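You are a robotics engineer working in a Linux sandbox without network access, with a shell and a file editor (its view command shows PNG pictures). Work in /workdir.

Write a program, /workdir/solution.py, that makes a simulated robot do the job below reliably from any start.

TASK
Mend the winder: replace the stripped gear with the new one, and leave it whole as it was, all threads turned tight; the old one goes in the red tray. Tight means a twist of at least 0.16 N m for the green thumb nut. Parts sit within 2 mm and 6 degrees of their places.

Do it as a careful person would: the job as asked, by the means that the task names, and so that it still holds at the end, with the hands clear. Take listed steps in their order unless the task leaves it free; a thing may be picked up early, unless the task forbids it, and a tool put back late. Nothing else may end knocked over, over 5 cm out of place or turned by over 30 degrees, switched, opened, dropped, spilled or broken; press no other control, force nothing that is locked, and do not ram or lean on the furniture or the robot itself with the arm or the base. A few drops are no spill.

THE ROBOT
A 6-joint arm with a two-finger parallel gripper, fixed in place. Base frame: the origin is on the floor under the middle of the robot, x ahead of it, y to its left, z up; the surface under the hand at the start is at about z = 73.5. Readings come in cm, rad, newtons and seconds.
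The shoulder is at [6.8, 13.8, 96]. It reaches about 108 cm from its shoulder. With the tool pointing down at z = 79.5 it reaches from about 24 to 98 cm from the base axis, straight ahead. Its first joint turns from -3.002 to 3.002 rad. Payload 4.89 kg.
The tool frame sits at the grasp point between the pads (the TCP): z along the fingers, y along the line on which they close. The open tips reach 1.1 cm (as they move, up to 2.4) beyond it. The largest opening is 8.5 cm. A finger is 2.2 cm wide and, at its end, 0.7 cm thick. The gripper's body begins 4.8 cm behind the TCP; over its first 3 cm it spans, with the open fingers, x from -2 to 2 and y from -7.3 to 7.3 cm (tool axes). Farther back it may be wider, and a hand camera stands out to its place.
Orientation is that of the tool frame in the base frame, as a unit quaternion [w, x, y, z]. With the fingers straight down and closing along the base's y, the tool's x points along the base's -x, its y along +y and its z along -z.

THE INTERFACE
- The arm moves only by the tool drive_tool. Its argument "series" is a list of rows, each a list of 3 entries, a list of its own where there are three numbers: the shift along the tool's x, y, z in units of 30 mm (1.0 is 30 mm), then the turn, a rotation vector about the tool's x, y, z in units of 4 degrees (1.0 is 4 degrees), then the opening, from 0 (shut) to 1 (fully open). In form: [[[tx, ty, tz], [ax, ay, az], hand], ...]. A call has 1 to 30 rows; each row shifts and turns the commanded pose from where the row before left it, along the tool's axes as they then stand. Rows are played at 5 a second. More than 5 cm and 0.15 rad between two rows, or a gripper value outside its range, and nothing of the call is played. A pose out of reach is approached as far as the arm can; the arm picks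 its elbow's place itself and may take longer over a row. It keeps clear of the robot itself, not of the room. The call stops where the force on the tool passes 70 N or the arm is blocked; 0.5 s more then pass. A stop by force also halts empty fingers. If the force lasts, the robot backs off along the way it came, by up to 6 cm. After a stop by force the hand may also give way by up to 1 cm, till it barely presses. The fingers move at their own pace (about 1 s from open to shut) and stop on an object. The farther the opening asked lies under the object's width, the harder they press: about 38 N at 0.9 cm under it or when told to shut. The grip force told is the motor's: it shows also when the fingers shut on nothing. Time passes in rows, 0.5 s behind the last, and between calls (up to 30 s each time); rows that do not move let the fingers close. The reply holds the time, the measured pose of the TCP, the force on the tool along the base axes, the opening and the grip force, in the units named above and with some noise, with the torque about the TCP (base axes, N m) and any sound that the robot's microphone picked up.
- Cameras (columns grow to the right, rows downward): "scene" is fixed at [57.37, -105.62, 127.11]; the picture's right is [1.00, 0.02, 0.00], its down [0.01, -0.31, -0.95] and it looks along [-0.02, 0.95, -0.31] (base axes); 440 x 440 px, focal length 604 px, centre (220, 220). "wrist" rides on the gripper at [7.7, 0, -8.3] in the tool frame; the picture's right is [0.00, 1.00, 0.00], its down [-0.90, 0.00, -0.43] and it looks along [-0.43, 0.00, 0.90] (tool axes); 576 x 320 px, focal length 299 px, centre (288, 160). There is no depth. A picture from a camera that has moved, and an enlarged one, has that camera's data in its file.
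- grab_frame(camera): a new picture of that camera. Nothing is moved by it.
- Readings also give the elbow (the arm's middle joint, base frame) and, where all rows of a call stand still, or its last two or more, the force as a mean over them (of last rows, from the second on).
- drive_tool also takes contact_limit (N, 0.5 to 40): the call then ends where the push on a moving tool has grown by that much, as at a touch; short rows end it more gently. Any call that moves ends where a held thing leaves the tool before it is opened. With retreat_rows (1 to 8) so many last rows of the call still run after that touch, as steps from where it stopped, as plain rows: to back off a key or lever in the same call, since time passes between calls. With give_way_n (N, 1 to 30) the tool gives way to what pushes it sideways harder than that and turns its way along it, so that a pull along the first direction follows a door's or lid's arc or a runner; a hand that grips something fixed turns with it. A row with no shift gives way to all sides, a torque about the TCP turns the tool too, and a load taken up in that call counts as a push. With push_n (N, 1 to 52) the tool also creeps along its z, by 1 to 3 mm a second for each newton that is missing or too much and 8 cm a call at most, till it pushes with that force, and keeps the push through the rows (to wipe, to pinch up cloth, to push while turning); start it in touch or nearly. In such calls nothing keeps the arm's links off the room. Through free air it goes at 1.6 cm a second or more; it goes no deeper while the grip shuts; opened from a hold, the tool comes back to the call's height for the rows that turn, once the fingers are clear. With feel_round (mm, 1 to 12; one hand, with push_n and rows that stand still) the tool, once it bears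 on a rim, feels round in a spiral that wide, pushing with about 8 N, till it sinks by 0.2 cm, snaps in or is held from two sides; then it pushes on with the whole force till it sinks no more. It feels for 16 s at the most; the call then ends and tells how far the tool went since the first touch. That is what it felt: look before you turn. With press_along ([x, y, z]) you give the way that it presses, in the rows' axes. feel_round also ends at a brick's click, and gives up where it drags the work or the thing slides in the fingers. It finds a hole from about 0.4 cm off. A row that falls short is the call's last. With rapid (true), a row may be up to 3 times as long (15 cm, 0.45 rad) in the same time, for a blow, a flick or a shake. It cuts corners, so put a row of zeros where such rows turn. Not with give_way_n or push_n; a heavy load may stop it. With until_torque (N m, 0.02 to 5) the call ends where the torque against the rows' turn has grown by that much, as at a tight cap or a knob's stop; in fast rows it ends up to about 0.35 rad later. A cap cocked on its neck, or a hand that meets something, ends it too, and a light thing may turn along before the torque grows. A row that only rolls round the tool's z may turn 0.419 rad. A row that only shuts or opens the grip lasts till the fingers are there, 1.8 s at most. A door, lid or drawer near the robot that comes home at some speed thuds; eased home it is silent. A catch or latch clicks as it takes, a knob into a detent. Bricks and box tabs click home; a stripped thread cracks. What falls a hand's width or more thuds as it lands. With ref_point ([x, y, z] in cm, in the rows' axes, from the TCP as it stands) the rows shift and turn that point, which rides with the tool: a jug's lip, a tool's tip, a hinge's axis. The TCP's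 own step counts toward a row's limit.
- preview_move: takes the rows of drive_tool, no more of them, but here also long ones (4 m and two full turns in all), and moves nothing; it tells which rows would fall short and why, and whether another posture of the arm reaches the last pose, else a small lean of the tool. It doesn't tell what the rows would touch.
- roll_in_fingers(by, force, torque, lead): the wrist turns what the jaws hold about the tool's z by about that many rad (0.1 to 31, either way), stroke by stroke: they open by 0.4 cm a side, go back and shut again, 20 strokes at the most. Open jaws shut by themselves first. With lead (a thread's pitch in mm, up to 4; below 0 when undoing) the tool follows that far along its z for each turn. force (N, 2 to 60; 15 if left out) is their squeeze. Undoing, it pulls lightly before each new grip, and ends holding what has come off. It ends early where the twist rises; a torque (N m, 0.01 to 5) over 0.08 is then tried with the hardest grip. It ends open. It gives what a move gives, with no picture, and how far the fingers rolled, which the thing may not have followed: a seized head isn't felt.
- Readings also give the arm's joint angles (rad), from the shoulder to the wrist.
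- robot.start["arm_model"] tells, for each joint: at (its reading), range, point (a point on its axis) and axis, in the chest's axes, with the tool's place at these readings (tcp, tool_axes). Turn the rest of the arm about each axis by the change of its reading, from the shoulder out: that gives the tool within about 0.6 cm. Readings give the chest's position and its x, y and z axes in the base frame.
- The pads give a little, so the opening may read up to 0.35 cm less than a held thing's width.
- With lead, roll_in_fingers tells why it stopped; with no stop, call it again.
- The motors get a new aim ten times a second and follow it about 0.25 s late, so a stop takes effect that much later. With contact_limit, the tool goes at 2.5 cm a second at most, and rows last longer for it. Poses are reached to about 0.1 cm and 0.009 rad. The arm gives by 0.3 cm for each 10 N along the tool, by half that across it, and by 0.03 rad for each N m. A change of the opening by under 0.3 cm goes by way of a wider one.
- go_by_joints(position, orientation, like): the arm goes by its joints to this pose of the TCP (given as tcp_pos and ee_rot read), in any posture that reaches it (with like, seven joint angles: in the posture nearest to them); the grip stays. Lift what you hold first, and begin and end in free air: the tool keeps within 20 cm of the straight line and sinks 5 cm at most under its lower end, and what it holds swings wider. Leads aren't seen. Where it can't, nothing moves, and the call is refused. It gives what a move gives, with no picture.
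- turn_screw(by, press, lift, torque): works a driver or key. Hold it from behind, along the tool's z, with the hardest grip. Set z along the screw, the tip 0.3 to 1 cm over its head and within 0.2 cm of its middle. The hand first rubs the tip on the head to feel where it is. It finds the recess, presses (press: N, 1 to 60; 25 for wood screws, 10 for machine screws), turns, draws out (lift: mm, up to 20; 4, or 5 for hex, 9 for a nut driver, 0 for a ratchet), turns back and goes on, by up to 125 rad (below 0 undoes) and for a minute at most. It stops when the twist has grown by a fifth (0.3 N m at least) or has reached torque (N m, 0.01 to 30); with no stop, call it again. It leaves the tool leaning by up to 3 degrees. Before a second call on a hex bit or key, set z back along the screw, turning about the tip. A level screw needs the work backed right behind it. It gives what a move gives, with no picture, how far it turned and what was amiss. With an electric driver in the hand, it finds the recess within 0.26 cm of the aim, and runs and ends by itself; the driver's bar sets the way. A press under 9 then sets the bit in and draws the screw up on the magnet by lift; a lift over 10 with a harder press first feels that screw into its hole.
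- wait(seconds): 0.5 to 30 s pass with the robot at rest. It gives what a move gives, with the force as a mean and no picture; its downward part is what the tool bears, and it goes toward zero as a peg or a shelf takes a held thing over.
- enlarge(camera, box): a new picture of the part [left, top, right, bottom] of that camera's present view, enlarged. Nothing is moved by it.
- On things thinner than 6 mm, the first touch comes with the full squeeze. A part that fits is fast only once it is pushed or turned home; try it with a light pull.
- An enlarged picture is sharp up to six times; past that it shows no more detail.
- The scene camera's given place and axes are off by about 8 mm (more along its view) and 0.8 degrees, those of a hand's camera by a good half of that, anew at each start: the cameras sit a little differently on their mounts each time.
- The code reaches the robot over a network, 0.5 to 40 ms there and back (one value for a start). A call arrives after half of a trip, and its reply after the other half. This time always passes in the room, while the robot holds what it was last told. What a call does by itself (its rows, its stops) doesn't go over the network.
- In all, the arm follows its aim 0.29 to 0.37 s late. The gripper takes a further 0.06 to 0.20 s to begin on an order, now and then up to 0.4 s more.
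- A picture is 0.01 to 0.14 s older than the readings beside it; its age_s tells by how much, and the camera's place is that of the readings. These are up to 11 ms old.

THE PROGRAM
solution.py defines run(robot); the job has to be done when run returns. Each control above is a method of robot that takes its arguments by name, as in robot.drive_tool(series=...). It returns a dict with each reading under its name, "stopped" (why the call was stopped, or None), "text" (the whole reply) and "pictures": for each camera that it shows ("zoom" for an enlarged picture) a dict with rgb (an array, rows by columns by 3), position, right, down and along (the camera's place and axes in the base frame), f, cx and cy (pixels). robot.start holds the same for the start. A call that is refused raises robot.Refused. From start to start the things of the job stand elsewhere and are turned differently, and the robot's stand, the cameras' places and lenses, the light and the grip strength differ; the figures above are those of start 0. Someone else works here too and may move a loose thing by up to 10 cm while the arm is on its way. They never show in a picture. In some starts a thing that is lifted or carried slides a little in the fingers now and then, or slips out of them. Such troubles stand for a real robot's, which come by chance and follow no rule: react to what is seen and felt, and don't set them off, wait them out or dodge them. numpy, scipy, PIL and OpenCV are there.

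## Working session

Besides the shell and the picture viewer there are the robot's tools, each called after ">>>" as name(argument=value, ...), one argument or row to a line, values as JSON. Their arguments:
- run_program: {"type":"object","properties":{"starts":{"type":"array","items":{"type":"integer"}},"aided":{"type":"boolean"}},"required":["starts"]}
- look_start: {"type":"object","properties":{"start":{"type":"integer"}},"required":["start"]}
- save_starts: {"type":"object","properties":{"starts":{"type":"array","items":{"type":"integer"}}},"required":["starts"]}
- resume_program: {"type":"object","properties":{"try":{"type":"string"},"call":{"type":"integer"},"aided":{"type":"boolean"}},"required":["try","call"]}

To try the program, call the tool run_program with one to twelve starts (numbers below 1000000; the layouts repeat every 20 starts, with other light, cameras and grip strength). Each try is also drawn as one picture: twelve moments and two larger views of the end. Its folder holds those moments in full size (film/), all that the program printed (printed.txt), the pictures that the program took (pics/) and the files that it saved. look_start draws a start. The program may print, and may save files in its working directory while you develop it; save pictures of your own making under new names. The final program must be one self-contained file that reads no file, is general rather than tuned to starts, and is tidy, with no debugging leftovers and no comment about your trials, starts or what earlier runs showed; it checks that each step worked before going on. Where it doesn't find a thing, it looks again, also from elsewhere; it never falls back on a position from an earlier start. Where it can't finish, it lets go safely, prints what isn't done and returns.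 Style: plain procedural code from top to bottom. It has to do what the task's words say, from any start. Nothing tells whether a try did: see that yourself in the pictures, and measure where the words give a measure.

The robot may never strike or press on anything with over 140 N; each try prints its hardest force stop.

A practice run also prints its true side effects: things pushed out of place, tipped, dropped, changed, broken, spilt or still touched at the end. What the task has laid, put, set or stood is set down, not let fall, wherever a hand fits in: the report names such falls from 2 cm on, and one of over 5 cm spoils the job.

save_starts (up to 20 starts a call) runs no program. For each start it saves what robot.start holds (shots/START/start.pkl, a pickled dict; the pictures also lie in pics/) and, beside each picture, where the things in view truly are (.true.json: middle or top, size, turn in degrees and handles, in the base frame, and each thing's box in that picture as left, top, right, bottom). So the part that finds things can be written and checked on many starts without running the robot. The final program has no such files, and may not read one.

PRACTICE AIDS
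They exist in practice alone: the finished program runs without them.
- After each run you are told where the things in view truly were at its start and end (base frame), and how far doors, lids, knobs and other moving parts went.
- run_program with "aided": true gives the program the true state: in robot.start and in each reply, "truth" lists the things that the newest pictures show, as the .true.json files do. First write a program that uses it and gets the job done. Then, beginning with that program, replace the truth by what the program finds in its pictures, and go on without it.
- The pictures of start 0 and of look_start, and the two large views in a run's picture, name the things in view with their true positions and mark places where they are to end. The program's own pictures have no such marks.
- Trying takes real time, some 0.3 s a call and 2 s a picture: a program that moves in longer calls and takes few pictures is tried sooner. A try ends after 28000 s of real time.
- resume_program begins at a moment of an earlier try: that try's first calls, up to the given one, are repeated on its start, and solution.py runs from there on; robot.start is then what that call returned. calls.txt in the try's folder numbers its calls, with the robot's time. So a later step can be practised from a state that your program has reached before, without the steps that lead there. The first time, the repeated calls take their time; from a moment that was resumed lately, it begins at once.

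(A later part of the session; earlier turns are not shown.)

```bash
cd /workdir && cat build.sh && wc -l src/* && cat src/00_head.py src/10_geom.py src/20_shapes.py src/30_match.py
```

```text
#!/bin/bash
cd /workdir; cat src/*.py > clean.py
if [ "$1" = clean ]; then cp clean.py solution.py; else
( cat clean.py; echo; echo "TRACE='measure_winder take_off_nut is_seated find_winder calibrate locate look_closer grip pick tray_is_there keep_in_tray put_down plan_grasp plan_release look_at_held slide_onto_post unscrew_nut screw_on_nut bring_over_post take_off put_on put_in_tray put_on_nut check_all give_up'.split()"; cat debug.py; [ -n "$1" ] && cat "$1" ) > solution.py; fi
python3 -c "import runpy; runpy.run_path('solution.py')"
   43 src/00_head.py
   74 src/10_geom.py
  149 src/20_shapes.py
  178 src/30_match.py
   84 src/40_arm.py
   69 src/50_look.py
  107 src/60_winder.py
  107 src/65_find.py
   70 src/70_plan.py
  200 src/80_parts.py
   95 src/90_run.py
 1176 total
"""Mends the string winder.

The hand camera finds the winder and is calibrated on the holes in its base plate. The thumb nut,
the crank and the drum are taken off the post and set on the table, and the stripped gear goes in
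the red tray. Then the new gear, the drum, the crank and the nut go on, and the nut is tightened.
A loose part is looked at just before it is gripped, in the fingers, and where it was put. One that
has slipped out is searched for, picked up however it lies, and stood upright again.

Lengths are in cm and angles in rad. A pose is a pair of a place and a matrix of axes.
"""
from itertools import product
from types import SimpleNamespace

import cv2
import numpy as np
from scipy.optimize import least_squares
from scipy.spatial.transform import Rotation

UP = np.array([0.0, 0.0, 1.0])
FULL_OPENING = 8.5
CAMERA_PLACE = np.array([7.7, 0.0, -8.24])
CAMERA_AXES = np.array([[0.0, -0.90283, -0.43], [1.0, 0.0, 0.0], [0.0, -0.43, 0.90283]])
CAMERA_FOCUS, CAMERA_CENTRE = 299.0, np.array([288.0, 160.0])
FAINT_EDGE = 3.0
LIKELY, SURE = 0.45, 0.62
TABLE_TINT = np.array([0.88, 1.0, 1.11])

TABLE_ABOUT = 73.5
POST_TIP = 10.5
CARRY_HEIGHT = 12.8
SURVEY_HEIGHT = 46.0
PITCH_MM = 1.25
NUT_TORQUE = 0.25
MOST_LEAN = 0.9
TRIES = 8

now = SimpleNamespace()


class Trouble(Exception):
    """The job cannot go on."""


# ---------------------------------------------------------------- geometry (cm, rad)

def turn_z(angle):
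    return Rotation.from_euler("z", angle).as_matrix()


def turn(vector):
    return Rotation.from_rotvec(vector).as_matrix()


def turn_between(R0, R1):
    """The rotation vector, in R0's own axes, that leads from R0 to R1."""
    return Rotation.from_matrix(R0.T @ R1).as_rotvec()


def wrap(angle, period=2 * np.pi):
    return (angle + period / 2) % period - period / 2


def heading(angle):
    return np.array([np.cos(angle), np.sin(angle), 0.0])


def yaw_of(R):
    return np.arctan2(R[1, 0], R[0, 0])


def tilt_of(R):
    return np.arccos(np.clip(R[2, 2], -1, 1))


def lean_of(R):
    """How far a tool with these axes is from pointing straight down."""
    return np.pi - tilt_of(R)


def bearing_of(point):
    return np.arctan2(point[1], point[0])


def apart(a, b):
    """The level distance between two points."""
    return np.linalg.norm((a - b)[:2])


def at_height(point, z):
    return np.array([point[0], point[1], z])


def tool_down(yaw):
    """Fingers down, with the hand camera looking along the heading yaw."""
    return turn_z(yaw) @ np.diag([-1.0, 1.0, -1.0])


def tool_yaw(R):
    return np.arctan2(-R[0, 1], R[1, 1])


def compose(a, b):
    return a[0] + a[1] @ b[0], a[1] @ b[1]


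def inverse(a):
    return -a[1].T @ a[0], a[1].T


def placed(pose, points):
    return pose[0] + points @ pose[1].T


def nudged(pose, change):
    return pose[0] + change[:3], turn(change[3:6]) @ pose[1]


# ---------------------------------------------------------------- shapes of the things and the hand
# A shape has its origin in the middle of its foot. Its edges are rows of point and direction;
# its solids are rows of x, y, half length, half width (0: round), bottom and top.

def ring(radius, z, x=0.0, y=0.0, step=0.15):
    a = np.linspace(0, 2 * np.pi, max(10, int(2 * np.pi * radius / step)), endpoint=False)
    return np.c_[x + radius * np.cos(a), y + radius * np.sin(a), z + 0 * a, -np.sin(a), np.cos(a), 0 * a]


def line(a, b, step=0.15):
    a, b = np.array(a, float), np.array(b, float)
    n = max(1, int(np.linalg.norm(b - a) / step))
    points = a + np.outer((np.arange(n) + 0.5) / n, b - a)
    return np.c_[points, np.tile((b - a) / np.linalg.norm(b - a), (n, 1))]


def frame(half_x, half_y, z, x=0.0, corner=0.1, step=0.15):
    sides = []
    for s in (-1, 1):
        sides.append(line((x - half_x + corner, s * half_y, z), (x + half_x - corner, s * half_y, z), step))
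        sides.append(line((x + s * half_x, corner - half_y, z), (x + s * half_x, half_y - corner, z), step))
    return np.vstack(sides)


def repeated(edges, count):
    turns = [turn_z(2 * np.pi * k / count) for k in range(count)]
    return np.vstack([np.c_[edges[:, :3] @ R.T, edges[:, 3:] @ R.T] for R in turns])


def gear_edges():
    edges = [ring(0.46, 0.0), ring(1.245, 1.98), frame(0.69, 0.69, 2.5, step=0.08), ring(0.535, 2.6)]
    for z in (0.0, 0.8):
        tooth = np.vstack([line((2.75, -0.186, z), (3.18, -0.095, z), 0.2),
                           line((2.75, 0.186, z), (3.18, 0.095, z), 0.2),
                           line((3.22, -0.05, z), (3.22, 0.05, z))])
        edges += [repeated(tooth, 24), repeated(ring(0.385, z, 1.906), 8)]
    return np.vstack(edges)


def drum_edges():
    return np.vstack([ring(2.09, z) for z in (0.03, 0.76, 2.88, 3.35)]
                     + [frame(0.7, 0.7, z, step=0.06) for z in (3.4, 3.9)]
                     + [frame(0.76, 0.76, 0.0, step=0.08), ring(0.54, 4.0, step=0.1)])


def crank_edges():
    edges = [ring(0.64, 3.4, -5.2)]
    for z in (0.03, 0.79):
        boss, weight = ring(1.487, z), ring(1.385, z, 3.79)
        edges += [boss[abs(boss[:, 1]) > 0.9], weight[(abs(weight[:, 1]) > 0.9) | (weight[:, 0] > 4)],
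                  frame(0.76, 0.76, z, step=0.08)]
        for y in (-0.797, 0.797):
            edges += [line((-5.0, y, z), (-1.4, y, z)), line((1.4, y, z), (2.55, y, z))]
    return np.vstack(edges)


def nut_edges():
    a = np.radians([-28, 0, 28])
    edges = [ring(radius, z, step=0.08) for radius, z in ((0.57, 1.5), (0.425, 1.5), (0.83, 0.0), (0.425, 0.0))]
    for z in (0.36, 1.5):
        flute = np.c_[1.6 - 0.42 * np.cos(a), 0.42 * np.sin(a), z + 0 * a, np.sin(a), np.cos(a), 0 * a]
        rib = np.r_[1.285 * heading(np.pi / 12) + z * UP, heading(7 * np.pi / 12)]
        edges.append(repeated(np.vstack([flute, rib]), 12))
    return np.vstack(edges)


def plate_edges():
    holes = [ring(0.272, 0.7, x, y) for x in range(-4, 12) for y in (-3.6, 3.6)]
    screws = [ring(0.35, 0.75, x, y, 0.1) for x in (-5.2, 12.5) for y in (-3.4, 3.4)]
    return np.vstack(holes + screws + [frame(9.83, 4.37, 0.7, 3.645, 0.5, 0.25)])


# A part's seat is how high over the table its foot sits on the winder, and its period the turn
# after which it looks the same. Its grips, the usual one first, are round places: x, z, width,
# how far the fingertips go past that point, and from how many sides the fingers can come.
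NUT = dict(name="thumb nut", colour="green", edges=nut_edges(), height=1.5, radius=1.3, area=5.3,
           solids=[(0, 0, 1.17, 0, 0.4, 1.44), (0, 0, 0.8, 0, 0.02, 1.44)],
           seat=9.3, period=np.pi / 6, grips=[(0, 0.9, 2.6, 0.6, 24)])
CRANK = dict(name="crank", colour="cream", edges=crank_edges(), height=0.8, radius=6.0, area=22.0,
             solids=[(0, 0, 1.46, 0, 0.05, 0.74), (3.79, 0, 1.36, 0, 0.05, 0.74), (-1.2, 0, 4.7, 0.77, 0.05, 0.74),
                     (-5.2, 0, 0.67, 0, 0.05, 3.36)],
             seat=8.4, period=2 * np.pi,
             grips=[(0, 0.4, 3.0, 0.23, 2), (3.79, 0.4, 2.8, 0.23, 2), (-5.2, 2.3, 1.35, 0.5, 24)])
DRUM = dict(name="drum", colour="slate", edges=drum_edges(), height=4.0, radius=2.1, area=13.8,
            solids=[(0, 0, 2.06, 0, 0.05, 0.72), (0, 0, 1.55, 0, 0.05, 3), (0, 0, 2.06, 0, 2.9, 3.31),
                    (0, 0, 0.68, 0.68, 0.05, 3.86)],
            seat=5.0, period=np.pi / 2, grips=[(0, 1.8, 4.2, 1.55, 24)])
NEW_GEAR = dict(name="new gear", colour="purple", edges=gear_edges(), height=2.6, radius=3.2, area=30.0,
                solids=[(0, 0, 3.15, 0, 0.03, 0.77), (0, 0, 1.2, 0, 0.03, 1.93), (0, 0, 0.66, 0.66, 0.03, 2.45)],
                seat=3.0, period=np.pi / 2, grips=[(0, 1.4, 2.46, 0.4, 24), (0, 0.4, 6.4, 0.23, 24)])
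OLD_GEAR = dict(NEW_GEAR, name="stripped gear", colour="olive")
TRAY = dict(name="red tray", colour="red", height=2.8, radius=8.5, area=170.0, period=np.pi, floor=0.4,
            edges=np.vstack([frame(6.47, 5.47, z, corner=1.2) for z in (0.05, 2.78)]),
            solids=[(0, 0, 6.42, 5.42, 0, 0.35), (-6.2, 0, 0.22, 5.42, 0, 2.7), (6.2, 0, 0.22, 5.42, 0, 2.7),
                    (0, -5.2, 6.42, 0.22, 0, 2.7), (0, 5.2, 6.42, 0.22, 0, 2.7)])
LOOSE = (NUT, CRANK, DRUM, OLD_GEAR, NEW_GEAR, TRAY)

# The base plate, with its origin under the post and its x toward the motor.
PLATE = dict(name="winder", edges=plate_edges(), height=1.4, radius=10.0, period=2 * np.pi,
             solids=[(0, 0, 3.2, 0, 3, 3.8), (0, 0, 2.1, 0, 3, 8.4), (0, 0, 1.4, 0, 8, 10.8),
                     (-0.4, 0, 5.6, 1.2, 8.4, 9.2), (8, 0, 5.2, 1.6, 0.7, 3.8)])
BARE_WINDER = [(3.645, 0, 9.9, 4.45, 0, 0.7), (4.9, 0, 1.9, 1.8, 0, 4.1), (9.7, 0, 2.9, 1.4, 0, 4.4),
               (0, 0, 1.0, 0, 0, 3.0), (0, 0, 0.4, 0, 0, POST_TIP)]


def tip_reach(opening):
    """How far the fingertips stand beyond the TCP; they swing on 5.75 cm links."""
    return np.sqrt(5.75 ** 2 - (opening / 2 - 0.55) ** 2) - 3.3


def finger_solids(opening):
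    tip, half = tip_reach(opening), opening / 2
    return [row for s in (-1, 1) for row in (
        (0, s * (half + 0.33), 1.2, 0.42, tip - 4.0, tip + 0.05),
        (0, s * (half + 1.0), 0.9, 0.55, tip - 4.0, tip - 0.4),
        (0, s * (half + 1.8), 1.9, 1.7, -6.0, tip - 3.6),
        (0, s * 4.4, 1.9, 2.9, -9.0, -3.3))]


def hand_points(opening):
    """Points all over the fingers, the gripper's body, the camera and the wrist, in the tool's frame."""
    body = [(0, 0, 2.0, 4.0, -10, -4.8), (2.25, 0, 7.55, 2.2, -11.5, -8.0), (0, 0, 4.5, 4.5, -26, -11.5)]
    points = []
    for x, y, half_x, half_y, bottom, top in finger_solids(opening) + body:
        step = 0.5 if half_y < 1 else 1.1
        spans = [np.linspace(a, b, int((b - a) / step) + 2)
                 for a, b in ((x - half_x, x + half_x), (y - half_y, y + half_y), (bottom, top))]
        points.append(np.stack(np.meshgrid(*spans), -1).reshape(-1, 3))
    return np.vstack(points)


def inside(points, solids, margin=0.0):
    """Which points lie within the solids, once these are widened by the margin."""
    hit = np.zeros(points.shape[:-1], bool)
    for x, y, half_x, half_y, bottom, top in solids:
        dx, dy, z = abs(points[..., 0] - x), abs(points[..., 1] - y), points[..., 2]
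        within = (dx < half_x + margin) & (dy < half_y + margin) if half_y else dx * dx + dy * dy < (half_x + margin) ** 2
        hit |= within & (z > bottom) & (z < top)
    return hit


def middle_of(shape, pose):
    return pose[0] + pose[1][:, 2] * shape["height"] / 2


def lowest_of(shape, pose):
    return placed(pose, shape["edges"][:, :3])[:, 2].min()


# ---------------------------------------------------------------- matching shapes to pictures

def camera_of(picture, mount=None):
    """Place and axes (right, down, along) of the hand camera when it took the picture."""
    mount = now.mount if mount is None else mount
    return compose(picture["tool"], (CAMERA_PLACE + mount[:3], turn(mount[3:]) @ CAMERA_AXES))


def project(picture, points, mount=None):
    place, axes = camera_of(picture, mount)
    seen = (points - place) @ axes
    return picture["centre"] + picture["f"] * seen[..., :2] / np.maximum(seen[..., 2:], 0.1)


def point_at(picture, pixel, z):
    """The point at height z that this pixel shows."""
    place, axes = camera_of(picture)
    ray = axes @ np.append((np.asarray(pixel) - picture["centre"]) / picture["f"], 1.0)
    return place + ray * (z - place[2]) / min(ray[2], -1e-3)


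def pixels_per_cm(picture, point):
    return picture["f"] / np.linalg.norm(camera_of(picture)[0] - point)


def sample(image, pixels):
    grid = (pixels - 0.5).astype(np.float32)
    return cv2.remap(image, grid[..., 0], grid[..., 1], cv2.INTER_LINEAR)


def in_sight(picture, points):
    """Which points lie in the picture and not behind the fingers."""
    pixels = project(picture, points)
    seen = ((pixels > 3) & (pixels < np.array(picture["rgb"].shape[1::-1]) - 3)).all(-1)
    eye = CAMERA_PLACE + now.mount[:3]
    rays = placed(inverse(picture["tool"]), points) - eye
    length = np.linalg.norm(rays, axis=-1, keepdims=True)
    steps = np.minimum(np.arange(6.5, 14.5, 0.2), length - 0.1) / length
    return seen & ~inside(eye + steps[..., None] * rays[..., None, :], finger_solids(picture["opening"])).any(-1)


def facing_edges(picture, shape, pose):
    """The shape's edge points that it does not hide itself."""
    edges = shape["edges"]
    rays = pose[1].T @ (camera_of(picture)[0] - pose[0]) - edges[:, :3]
    rays /= np.linalg.norm(rays, axis=1, keepdims=True)
    steps = np.geomspace(0.15, 12, 22)[:, None]
    return edges[~inside(edges[:, None, :3] + steps * rays[:, None], shape["solids"]).any(1)]


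def visible_edges(picture, shape, pose):
    edges = facing_edges(picture, shape, pose)
    return edges[in_sight(picture, placed(pose, edges[:, :3]))]


def drawn(picture, edges, pose):
    """Pixels of the edge points, and the unit normals of the edges there."""
    points = placed(pose, edges[:, :3])
    pixels, ahead = project(picture, np.stack([points, points + 0.01 * edges[:, 3:] @ pose[1].T]))
    along = ahead - pixels
    return pixels, along[:, ::-1] * [1, -1] / (np.linalg.norm(along, axis=1, keepdims=True) + 1e-9)


def edge_field(picture):
    """Per pixel, the direction of the colour edge as a doubled angle, fading where it is faint."""
    smooth = picture["smooth"]
    gx, gy = cv2.Sobel(smooth, -1, 1, 0, scale=0.125), cv2.Sobel(smooth, -1, 0, 1, scale=0.125)
    xx, yy, xy = (gx * gx).sum(2), (gy * gy).sum(2), (gx * gy).sum(2)
    return np.dstack([xx - yy, 2 * xy]) / (xx + yy + FAINT_EDGE ** 2)[..., None]


def doubled(normals):
    return np.c_[normals[:, 0] ** 2 - normals[:, 1] ** 2, 2 * normals[:, 0] * normals[:, 1]]


def agreement(picture, shape, pose):
    """From 0 to 1: how well the picture shows the shape's edges at this pose."""
    edges = visible_edges(picture, shape, pose)
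    if len(edges) < 25:
        return 0.0
    pixels, normals = drawn(picture, edges, pose)
    return float((sample(picture["field"], pixels[None])[0] * doubled(normals)).sum(1).mean())


def shifts_within(reach, grain, rise=0.0):
    """A grid of shifts: up to reach cm to the sides, and up to rise cm up and down."""
    level, upright = (np.arange(-round(limit / grain), round(limit / grain) + 1) * grain for limit in (reach, rise))
    return np.array(list(product(level, level, upright)))


def search(pictures, shape, poses, shifts, grain):
    """Tries each pose with each shift; gives the poses, each with its best shift, the best first."""
    middle = middle_of(shape, poses[0])
    views = []
    for picture in pictures:
        step = 0.7 * grain * pixels_per_cm(picture, middle)
        moves = np.round((project(picture, middle + shifts) - project(picture, middle)) / step) * step
        moves, which = np.unique(moves.astype(np.float32), axis=0, return_inverse=True)
        views.append((picture, cv2.GaussianBlur(picture["field"], (0, 0), max(0.85 * step, 0.5)), moves, which.ravel()))
    found = []
    for pose in poses:
        scores = np.zeros(len(shifts))
        for picture, field, moves, which in views:
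            edges = visible_edges(picture, shape, pose)
            if len(edges):
                pixels, normals = drawn(picture, edges, pose)
                under = sample(field, moves[:, None] + pixels.astype(np.float32)).reshape(len(moves), -1)
                scores += (under @ doubled(normals).ravel().astype(np.float32))[which] / (len(edges) + 25)
        found.append((scores.max(), (pose[0] + shifts[scores.argmax()], pose[1])))
    return [pose for _, pose in sorted(found, key=lambda entry: -entry[0])]


def edge_pairs(picture, shape, pose, reach):
    """For the shape's visible edge points, the picture's edges within reach cm across them."""
    edges = visible_edges(picture, shape, pose)
    if not len(edges):
        return np.zeros((0, 3)), np.zeros((0, 2)), np.zeros((0, 2))
    pixels, normals = drawn(picture, edges, pose)
    limit = max(reach * pixels_per_cm(picture, pose[0]), 1.6)
    across = np.arange(-limit - 0.5, limit + 0.51, 0.5)
    colours = sample(picture["smooth"], pixels[:, None] + across[:, None] * normals[:, None])
    slope = np.linalg.norm(colours[:, 2:] - colours[:, :-2], axis=2)
    peak = (slope[:, 1:-1] >= slope[:, 2:]) & (slope[:, 1:-1] > slope[:, :-2]) & (slope[:, 1:-1] > FAINT_EDGE / 2)
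    merit = peak * np.sqrt(slope[:, 1:-1]) * np.exp(-(across[2:-2] / limit) ** 2)
    rows = np.flatnonzero(peak.any(1))
    k = merit[rows].argmax(1)
    before, top, after = slope[rows, k], slope[rows, k + 1], slope[rows, k + 2]
    offset = across[k + 2] + 0.25 * (before - after) / (before - 2 * top + after)
    return edges[rows, :3], pixels[rows] + offset[:, None] * normals[rows], normals[rows]


def misfit(picture, pairs, pose, mount=None):
    points, pixels, normals = pairs
    return ((project(picture, placed(pose, points), mount) - pixels) * normals).sum(1)


def refine(pictures, shape, pose, freedom, reaches):
    """Draws the pose onto the pictures' edges; freedom says how far it may shift and turn."""
    def misfits(x):
        return np.concatenate([misfit(picture, pairs, nudged(pose, x * freedom)) for picture, pairs in views] + [x])

    change = np.zeros(6)
    for reach in reaches:
        views = [(picture, edge_pairs(picture, shape, nudged(pose, change * freedom), reach)) for picture in pictures]
        change = least_squares(misfits, change, loss="soft_l1", f_scale=0.7, max_nfev=15).x
    return nudged(pose, change * freedom)


def best_of(fits):
    return max(fits, key=lambda fit: fit[1])


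def best_fit(pictures, shape, poses, reach, grain, freedom, rise=0.0, keep=4):
    """The best pose near those given, and its agreement with the pictures."""
    reaches = max(1.5 * grain, 0.14), max(0.8 * grain, 0.1), 0.06, 0.05
    rough = search(pictures, shape, poses, shifts_within(reach, grain, rise), grain)
    fine = [refine(pictures, shape, pose, np.array(freedom), reaches) for pose in rough[:keep]]
    return best_of((pose, np.mean([agreement(picture, shape, pose) for picture in pictures])) for pose in fine)


def spun(shape, pose, limit=np.pi, grain=0.1):
    """The pose, turned about the shape's own axis in steps of grain cm at its rim."""
    limit = min(limit, shape["period"] / 2)
    steps = int(limit * shape["radius"] / grain) + 1
    return [(pose[0], pose[1] @ turn_z(limit * k / steps)) for k in range(-steps, steps)]


def any_way_up(shape, middle, step=np.pi / 12, spins=24):
    """Poses of every attitude about this middle."""
    poses = []
    for tilt in np.arange(0, np.pi + 0.01, step):
        for side in np.linspace(0, 2 * np.pi, int(2 * np.pi * np.sin(tilt) / step) + 1, endpoint=False):
            tipped = turn(heading(side) * tilt)
            foot = middle - tipped[:, 2] * shape["height"] / 2
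            poses += [(foot, tipped @ turn_z(shape["period"] * k / spins)) for k in range(spins)]
    return poses
```

```bash
cd /workdir && cat src/40_arm.py src/50_look.py src/60_winder.py src/65_find.py
```

```text
# ---------------------------------------------------------------- moving the arm

def tool():
    w, x, y, z = now.reply["ee_rot"]
    return np.array(now.reply["tcp_pos"], float), Rotation.from_quat([x, y, z, w]).as_matrix()


def row(shift=(0, 0, 0), rotation=(0, 0, 0)):
    return [(np.asarray(shift) / 3.0).tolist(), (np.degrees(rotation) / 4.0).tolist(), now.hand]


def drive(rows, **options):
    """Plays the rows; tells whether they ran to their end."""
    for first in range(0, len(rows), 30):
        now.reply = now.robot.drive_tool(series=rows[first:first + 30], **options)
        if now.reply["stopped"]:
            return False
    return True


def turn_to(goal):
    """The turn about the vertical to the goal, the way round that the last joint allows."""
    place, axes = tool()
    swing = wrap(bearing_of(goal[0]) - bearing_of(place))
    wrist = now.reply["joint angles"][-1] + swing
    return wrist - wrap(wrist - (tool_yaw(goal[1]) - tool_yaw(axes)))


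def move(goal, step=3.0, **options):
    """Goes straight to the pose, by step cm a row, and comes to rest there."""
    place, axes = tool()
    yaw = turn_to(goal)
    lean = turn_between(turn_z(yaw) @ axes, goal[1])
    n = int(max(np.linalg.norm(goal[0] - place) / step, (abs(yaw) + np.linalg.norm(lean)) / 0.14)) + 1
    way = [turn_z(yaw * k / n) @ axes @ turn(lean * k / n) for k in range(n + 1)]
    rows = [row(a.T @ (goal[0] - place) / n, turn_between(a, b)) for a, b in zip(way, way[1:])]
    return drive(rows + [row(), row()], **options)


def settle(goal, within=0.05):
    """Goes to the pose and corrects what the joints' friction leaves over."""
    for _ in range(5):
        if np.linalg.norm(tool()[0] - goal[0]) < within and np.linalg.norm(turn_between(tool()[1], goal[1])) < 0.009:
            return
        move(goal, 2.0)


def go_to_height(z, step=2.0, **options):
    place, axes = tool()
    return move((at_height(place, z), axes), step, **options)


def hang_of(axes):
    """How far the fingers, and what they hold, reach below the TCP with the tool turned so."""
    return 3.2 if now.held is None else max(2.4, -lowest_of(now.held, compose((np.zeros(3), axes), now.grip)))


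def travel(goal, step=3.0):
    """Goes to the pose by a way that leads over the winder and all loose parts; tells whether it got there."""
    clear = now.table + CARRY_HEIGHT + max(hang_of(tool()[1]), hang_of(goal[1]))
    if tool()[0][2] < clear - 0.4 and not go_to_height(clear, step):
        return False
    if goal[0][2] >= clear:
        return move(goal, step)
    return move((at_height(goal[0], clear), goal[1]), step) and move(goal, 1.0, contact_limit=10)


def set_opening(opening):
    now.hand = float(np.clip(opening / FULL_OPENING, 0, 1))
    if abs(now.reply["opening"] - opening) > 0.15:
        drive([row()])
        drive([row(), row()])


def in_reach(goal):
    """Whether the arm gets to the pose with a little to spare."""
    place, axes = tool()
    farther = goal[0] + 2.0 * heading(bearing_of(goal[0]))
    yaw = turn_to(goal)
    turned = turn_z(yaw) @ axes
    rows = [row(rotation=axes.T @ UP * yaw), row(turned.T @ (farther - place), turn_between(turned, goal[1]))]
    return "would fall short" not in now.robot.preview_move(series=rows)["text"]


# ---------------------------------------------------------------- looking

def take_picture(point=None, radius=None):
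    """A picture from the hand camera: all of its view, or enlarged around a point."""
    if point is None:
        shot = now.robot.grab_frame(camera="wrist")["pictures"]["wrist"]
    else:
        view = dict(tool=tool(), f=CAMERA_FOCUS, centre=CAMERA_CENTRE)
        half = np.clip(radius * pixels_per_cm(view, point), 27, 160) * np.array([1.8, 1.0])
        middle = np.clip(project(view, point), half, 2 * CAMERA_CENTRE - half)
        box = [int(round(v)) for v in np.r_[middle - half, middle + half]]
        shot = now.robot.enlarge(camera="wrist", box=box)["pictures"]["zoom"]
    axes = Rotation.from_matrix(np.c_[shot["right"], shot["down"], shot["along"]] @ CAMERA_AXES.T).as_matrix()
    picture = dict(rgb=shot["rgb"], f=shot["f"], centre=np.array([shot["cx"], shot["cy"]]),
                   tool=(tool()[0], axes), opening=now.reply["opening"],
                   smooth=cv2.GaussianBlur(shot["rgb"].astype(np.float32), (0, 0), 0.9))
    picture["field"] = edge_field(picture)
    return picture


def look_from(point, yaw, height, back, lean=0.0):
    """Puts the camera height cm over the table and back cm short of the point, or as near as it gets."""
    axes = tool_down(yaw) @ turn([0, -lean, 0])
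    place = at_height(point, now.table + height) - back * heading(yaw) - axes @ CAMERA_PLACE
    for _ in range(20):
        if in_reach((place, axes)):
            break
        distance = np.linalg.norm(place[:2])
        place[:2] *= 1 + (2.5 if distance < 55 else -2.5) / distance
    travel((place, axes))


def coloured(rgb, colour):
    """Which pixels have this colour, once the light's tint is taken out."""
    r, g, b = np.moveaxis((rgb + 4.0) * now.balance, -1, 0)
    if colour == "green":
        return (g > 1.25 * r) & (g > 1.3 * b)
    if colour == "purple":
        return (r > 1.3 * g) & (b > 1.15 * g)
    if colour == "red":
        return (r > 1.7 * g) & (r > 1.7 * b) & (b < 1.25 * g)
    if colour == "olive":
        return (r > 1.45 * b) & (g > 1.3 * b) & (r > 0.98 * g) & (r < 1.45 * g)
    if colour == "cream":
        return (r > 0.98 * b) & (r < 1.1 * g) & (g < 1.3 * b) & (g > 0.85 * np.median(g))
    return (b > 1.1 * r) & (g < 0.68 * np.median(g))


def spots_of(picture, colour, z, areas):
    """Points at height z under the patches of this colour whose area (cm2) lies within the range."""
    mask = cv2.morphologyEx(coloured(picture["smooth"], colour).astype(np.uint8), cv2.MORPH_CLOSE, np.ones((3, 3)))
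    count, _, stats, centres = cv2.connectedComponentsWithStats(mask)
    spots = []
    for k in range(1, count):
        spot = point_at(picture, centres[k] + 0.5, z)
        if areas[0] < stats[k, cv2.CC_STAT_AREA] / pixels_per_cm(picture, spot) ** 2 < areas[1]:
            spots.append(spot)
    return spots


def shows_colour(picture, shape, pose):
    """Whether a fair part of the shape's edges lie at its own colour."""
    edges = visible_edges(picture, shape, pose)
    if len(edges) < 25:
        return False
    mask = cv2.dilate(coloured(picture["smooth"], shape["colour"]).astype(np.uint8), np.ones((7, 7)))
    return sample(mask, drawn(picture, edges, pose)[0][None]).mean() > 0.4


# ---------------------------------------------------------------- the winder and the table

def fit_plate(picture, poses, grain):
    """The base plate's pose and its agreement; its rows of holes also fit a hole or two along."""
    freedom = (0.5, 0.5, 0.5, 0.01, 0.01, 0.05)
    place, axes = best_fit([picture], PLATE, poses, 2.0, grain, freedom)[0]
    return best_fit([picture], PLATE, [(place + k * axes[:, 0], axes) for k in range(-2, 3)], 0.1, 0.1, freedom)


def find_winder():
    """The rough pose of the base plate, with its origin on the table under the post."""
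    height = now.table + SURVEY_HEIGHT - 7
    set_opening(FULL_OPENING)
    go_to_height(max(tool()[0][2], height))
    for distance, bearing in ((54, 0), (54, -0.6), (54, 0.6), (42, 0), (72, 0), (54, -1.2), (54, 1.2)):
        move((at_height(distance * heading(bearing), height), tool_down(bearing)))
        spots = spots_of(take_picture(), NUT["colour"], now.table + POST_TIP, (1.5, 16))
        for spot in sorted(spots, key=lambda spot: np.linalg.norm(spot[:2]))[:5]:
            foot = at_height(spot, now.table)
            pose, score = fit_plate(take_picture(foot, 14), spun(PLATE, (foot, np.eye(3)), grain=0.35), 0.2)
            if score > 0.45:
                return pose[0], turn_z(yaw_of(pose[1]))
    raise Trouble("the winder was not found")


def solve_mount(views, plate):
    """The camera's mount and the plate's pose that suit all views; and each view's error in pixels."""
    def misfits(x):
        return [misfit(picture, pairs, nudged(plate, np.r_[x[6:9], 0, 0, x[9]]), x[:6]) for picture, pairs in views]

    x = least_squares(lambda x: np.concatenate(misfits(x) + [x[:3] / 0.75, x[3:6] / 0.015]),
                      np.zeros(10), loss="soft_l1", f_scale=0.67, x_scale="jac").x
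    return x[:6], nudged(plate, np.r_[x[6:9], 0, 0, x[9]]), [np.median(abs(errors)) for errors in misfits(x)]


def calibrate(plate):
    """Fits the camera's mount and the plate's pose to views of the plate from all round."""
    middle = plate[0] + 3.6 * plate[1][:, 0]
    views = []
    for yaw, lean in ((0, 0), (-1.3, 0), (-2.5, 0), (-1.2, -0.3), (0, 0.25), (0.8, 0),
                      (-1.9, 0), (-0.6, 0.2), (0.4, -0.2), (-0.6, -0.2)):
        look_from(middle, now.front + yaw, 25, 25 * np.tan(0.3 + lean), lean)
        picture = take_picture(middle, 11)
        pose, score = fit_plate(picture, spun(PLATE, plate, 0.03, 0.2), 0.1)
        if score > 0.45:
            views.append((picture, edge_pairs(picture, PLATE, pose, 0.08)))
        if len(views) >= 6:
            mount, pose, errors = solve_mount(views, plate)
            if max(errors) < 1.2:
                now.mount = mount
                return pose
            del views[int(np.argmax(errors))]
    raise Trouble("the winder's base plate could not be measured")


def by_winder(along, across):
    """A point on the table, from the post: to the robot's right, and away from the robot."""
    return now.post + along * heading(now.front - np.pi / 2) + across * heading(now.front)


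def behind_post(points):
    return (points - now.post) @ heading(now.front)


def seat_of(part):
    return now.post + part["seat"] * UP, turn_z(now.key)


def survey():
    """Takes a new picture of the winder and the table round it."""
    set_opening(FULL_OPENING)
    look_from(now.post, now.front, SURVEY_HEIGHT, 21)
    now.overview = take_picture()


def learn_table_colour():
    """Balances the colours so that the table round the base plate has its usual tint."""
    around = np.array([by_winder(3 + 14 * np.cos(a), 8 * np.sin(a)) for a in np.linspace(0, 2 * np.pi, 60)])
    colour = np.median(sample(now.overview["smooth"], project(now.overview, around)[None])[0], axis=0) + 4
    now.balance = TABLE_TINT * colour[1] / colour


def free_spots(part):
    """Bare places on the table for this part, between the winder and the robot; the handiest first."""
    picture, grain = now.overview, 0.5
    along, across = np.meshgrid(np.arange(-32, 32, grain), np.arange(-26, 8, grain))
    points = by_winder(along[..., None], across[..., None])
    logs = np.log((sample(picture["smooth"], project(picture, points)) + 4) * now.balance / TABLE_TINT)
    steps = cv2.morphologyEx(logs.mean(2), cv2.MORPH_GRADIENT, np.ones((3, 3)))
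    bare = in_sight(picture, points) & (np.ptp(logs, axis=2) < 0.16) & (steps < 0.14)
    bare &= logs.mean(2) > np.median(logs.mean(2)[bare]) - 0.45
    room = cv2.distanceTransform(np.pad(bare, 1).astype(np.uint8), cv2.DIST_L2, 5)[1:-1, 1:-1] * grain
    if part is CRANK:
        grid = np.dstack(np.indices(room.shape)[::-1]) + 0.5
        room = np.minimum.reduce([sample(room, grid + [end / grain, 0]) for end in (-4.5, 0, 4.5)])
    else:
        room = room - max(part["radius"] - 2.0, 0)
    distance = np.hypot(along, across)
    cost = distance + 4 * np.maximum(6.0 - room, 0)
    cost[(room < 3.0) | (distance < 11.5) | (across > -1) | (np.linalg.norm(points[..., :2], axis=2) < 38)] = np.inf
    spots = []
    while np.isfinite(cost).any() and len(spots) < 4:
        spots.append(points[np.unravel_index(cost.argmin(), cost.shape)])
        cost[np.linalg.norm(points - spots[-1], axis=2) < 7] = np.inf
    return spots


# ---------------------------------------------------------------- finding the loose things

LEVEL = (0.3, 0.3, 1e-4, 1e-5, 1e-5, 0.1)
ANY_WAY = (0.4, 0.4, 0.4, 0.15, 0.15, 0.15)
IN_FINGERS = (0.15, 0.15, 0.15, 0.02, 0.02, 0.1)
ON_POST = (0.02, 0.02, 0.3, 0.01, 0.01, 0.1)


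def at_rest(pose):
    """The measured pose, set right on the table or on the post where it is all but there."""
    place, upright = pose[0], turn_z(yaw_of(pose[1]))
    if tilt_of(pose[1]) > 0.07:
        return pose
    if abs(place[2] - now.table) < 0.3:
        return at_height(place, now.table), upright
    return at_height(now.post, place[2]) if apart(place, now.post) < 0.4 else place, upright


def fit_upright(pictures, shape, middle):
    """The best fit of the shape standing about this middle."""
    grain = 0.12 if shape["radius"] < 4 else 0.2
    poses = spun(shape, (middle - UP * shape["height"] / 2, np.eye(3)), grain=1.2 * grain)
    return best_fit(pictures, shape, poses, 1.2 + 0.25 * shape["radius"], grain, ANY_WAY, rise=1.2)


def fit_tumbled(pictures, shape, middle):
    """The best fit of the shape lying any way up about this middle."""
    grain = 0.08 + 0.05 * shape["radius"]
    thinned = dict(shape, edges=shape["edges"][::len(shape["edges"]) // 300 + 1])
    shifts = shifts_within(1.4 + 0.25 * shape["radius"], grain, 1.2)
    tried, fits = [], []
    for pose in search(pictures, thinned, any_way_up(shape, middle), shifts, grain):
        side = pose[1][:, 0] if shape is CRANK else 0.0
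        if all(np.linalg.norm(pose[1][:, 2] + side - other) > 0.3 for other in tried):
            tried.append(pose[1][:, 2] + side)
            pose = refine(pictures, shape, pose, np.array(ANY_WAY), (2 * grain, 1.5 * grain, grain))
            fits.append(best_fit(pictures, shape, spun(shape, pose, 0.8), 0.15, 0.1, ANY_WAY, 0.15, 2))
        if len(fits) == 12:
            break
    return best_of(fits)


def look_closer(shape, picture, spot):
    """The pose of the thing that the picture shows at the spot, from two more views; None if it is not there."""
    pixel = project(picture, spot)
    middles = [point_at(picture, pixel, now.table + shape["height"] / 2 + lift) for lift in (0.8, 3.2, 5.6, 8.0, 10.0)]
    middles[1:] = [middle for middle in middles[1:] if shape is not TRAY and apart(middle, now.post) < 16 - (middle[2] - now.table)]
    aim, yaw = np.mean(middles, axis=0), bearing_of(middles[0])
    pictures = []
    for side in (10, -10):
        look_from(aim + side * heading(yaw + np.pi / 2), yaw, SURVEY_HEIGHT - 7, 14)
        pictures.append(take_picture(aim, shape["radius"] + 1.2 + 0.6 * len(middles)))
    best = best_of(fit_upright(pictures, shape, middle) for middle in middles)
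    for middle in middles:
        if best[1] < SURE and shape is not TRAY:
            best = best_of([best, fit_tumbled(pictures, shape, middle)])
    return at_rest(best[0]) if best[1] > LIKELY and shows_colour(pictures[0], shape, best[0]) else None


def locate(shape):
    """Finds the thing: first in a view of the whole winder, then in views from elsewhere."""
    near = now.places.get(shape["name"], [now.post])[0]
    areas = 0.2 * shape["area"], 2.6 * shape["area"]
    survey()
    picture = now.overview
    for point, yaw in ((None, 0), (near, -1.2), (by_winder(20, -6), -0.5), (by_winder(-15, -6), 0.3),
                       (by_winder(5, -22), 0), (by_winder(30, 5), -1.2)):
        if point is not None:
            look_from(point, now.front + yaw, SURVEY_HEIGHT - 4, 16)
            picture = take_picture()
        spots = spots_of(picture, shape["colour"], now.table + shape["height"] / 2, areas)
        for spot in sorted(spots, key=lambda spot: apart(spot, near))[:3]:
            pose = look_closer(shape, picture, spot)
            if pose is not None:
                now.places[shape["name"]] = pose
                return pose
    raise Trouble(f"the {shape['name']} was not found")


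def look_again(shape, reach):
    """Measures the thing's place anew from where the hand is; tells whether it is still there."""
    pose = now.places[shape["name"]]
    picture = take_picture(middle_of(shape, pose), 0.6 * shape["radius"] + reach + 1.5)
    poses = [nudged(pose, np.r_[np.zeros(5), a]) for a in (-0.06, -0.03, 0, 0.03, 0.06)]
    pose, score = best_fit([picture], shape, poses, reach, 0.12 * reach, LEVEL)
    if score > 0.38:
        now.places[shape["name"]] = pose
    return score > 0.38


def fit_on_post(part):
    """The part's pose about its seat, as seen from near by; None if it is not there."""
    seat = seat_of(part)
    set_opening(FULL_OPENING)
    look_from(now.post, now.front, 25, 10)
    picture = take_picture(middle_of(part, seat), 0.7 * part["radius"] + 1.5)
    pose, score = best_fit([picture], part, spun(part, seat), 0.0, 0.08, ON_POST, rise=1.0)
    return pose if score > 0.4 and shows_colour(picture, part, pose) else None


def is_seated(part):
    """Whether the part is seen on the post, at its own height and turned as it was."""
    pose = fit_on_post(part)
    return (pose is not None and abs(pose[0][2] - seat_of(part)[0][2]) < 0.2
            and (part is NUT or abs(wrap(yaw_of(pose[1]) - now.key, part["period"])) < 0.07))
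```

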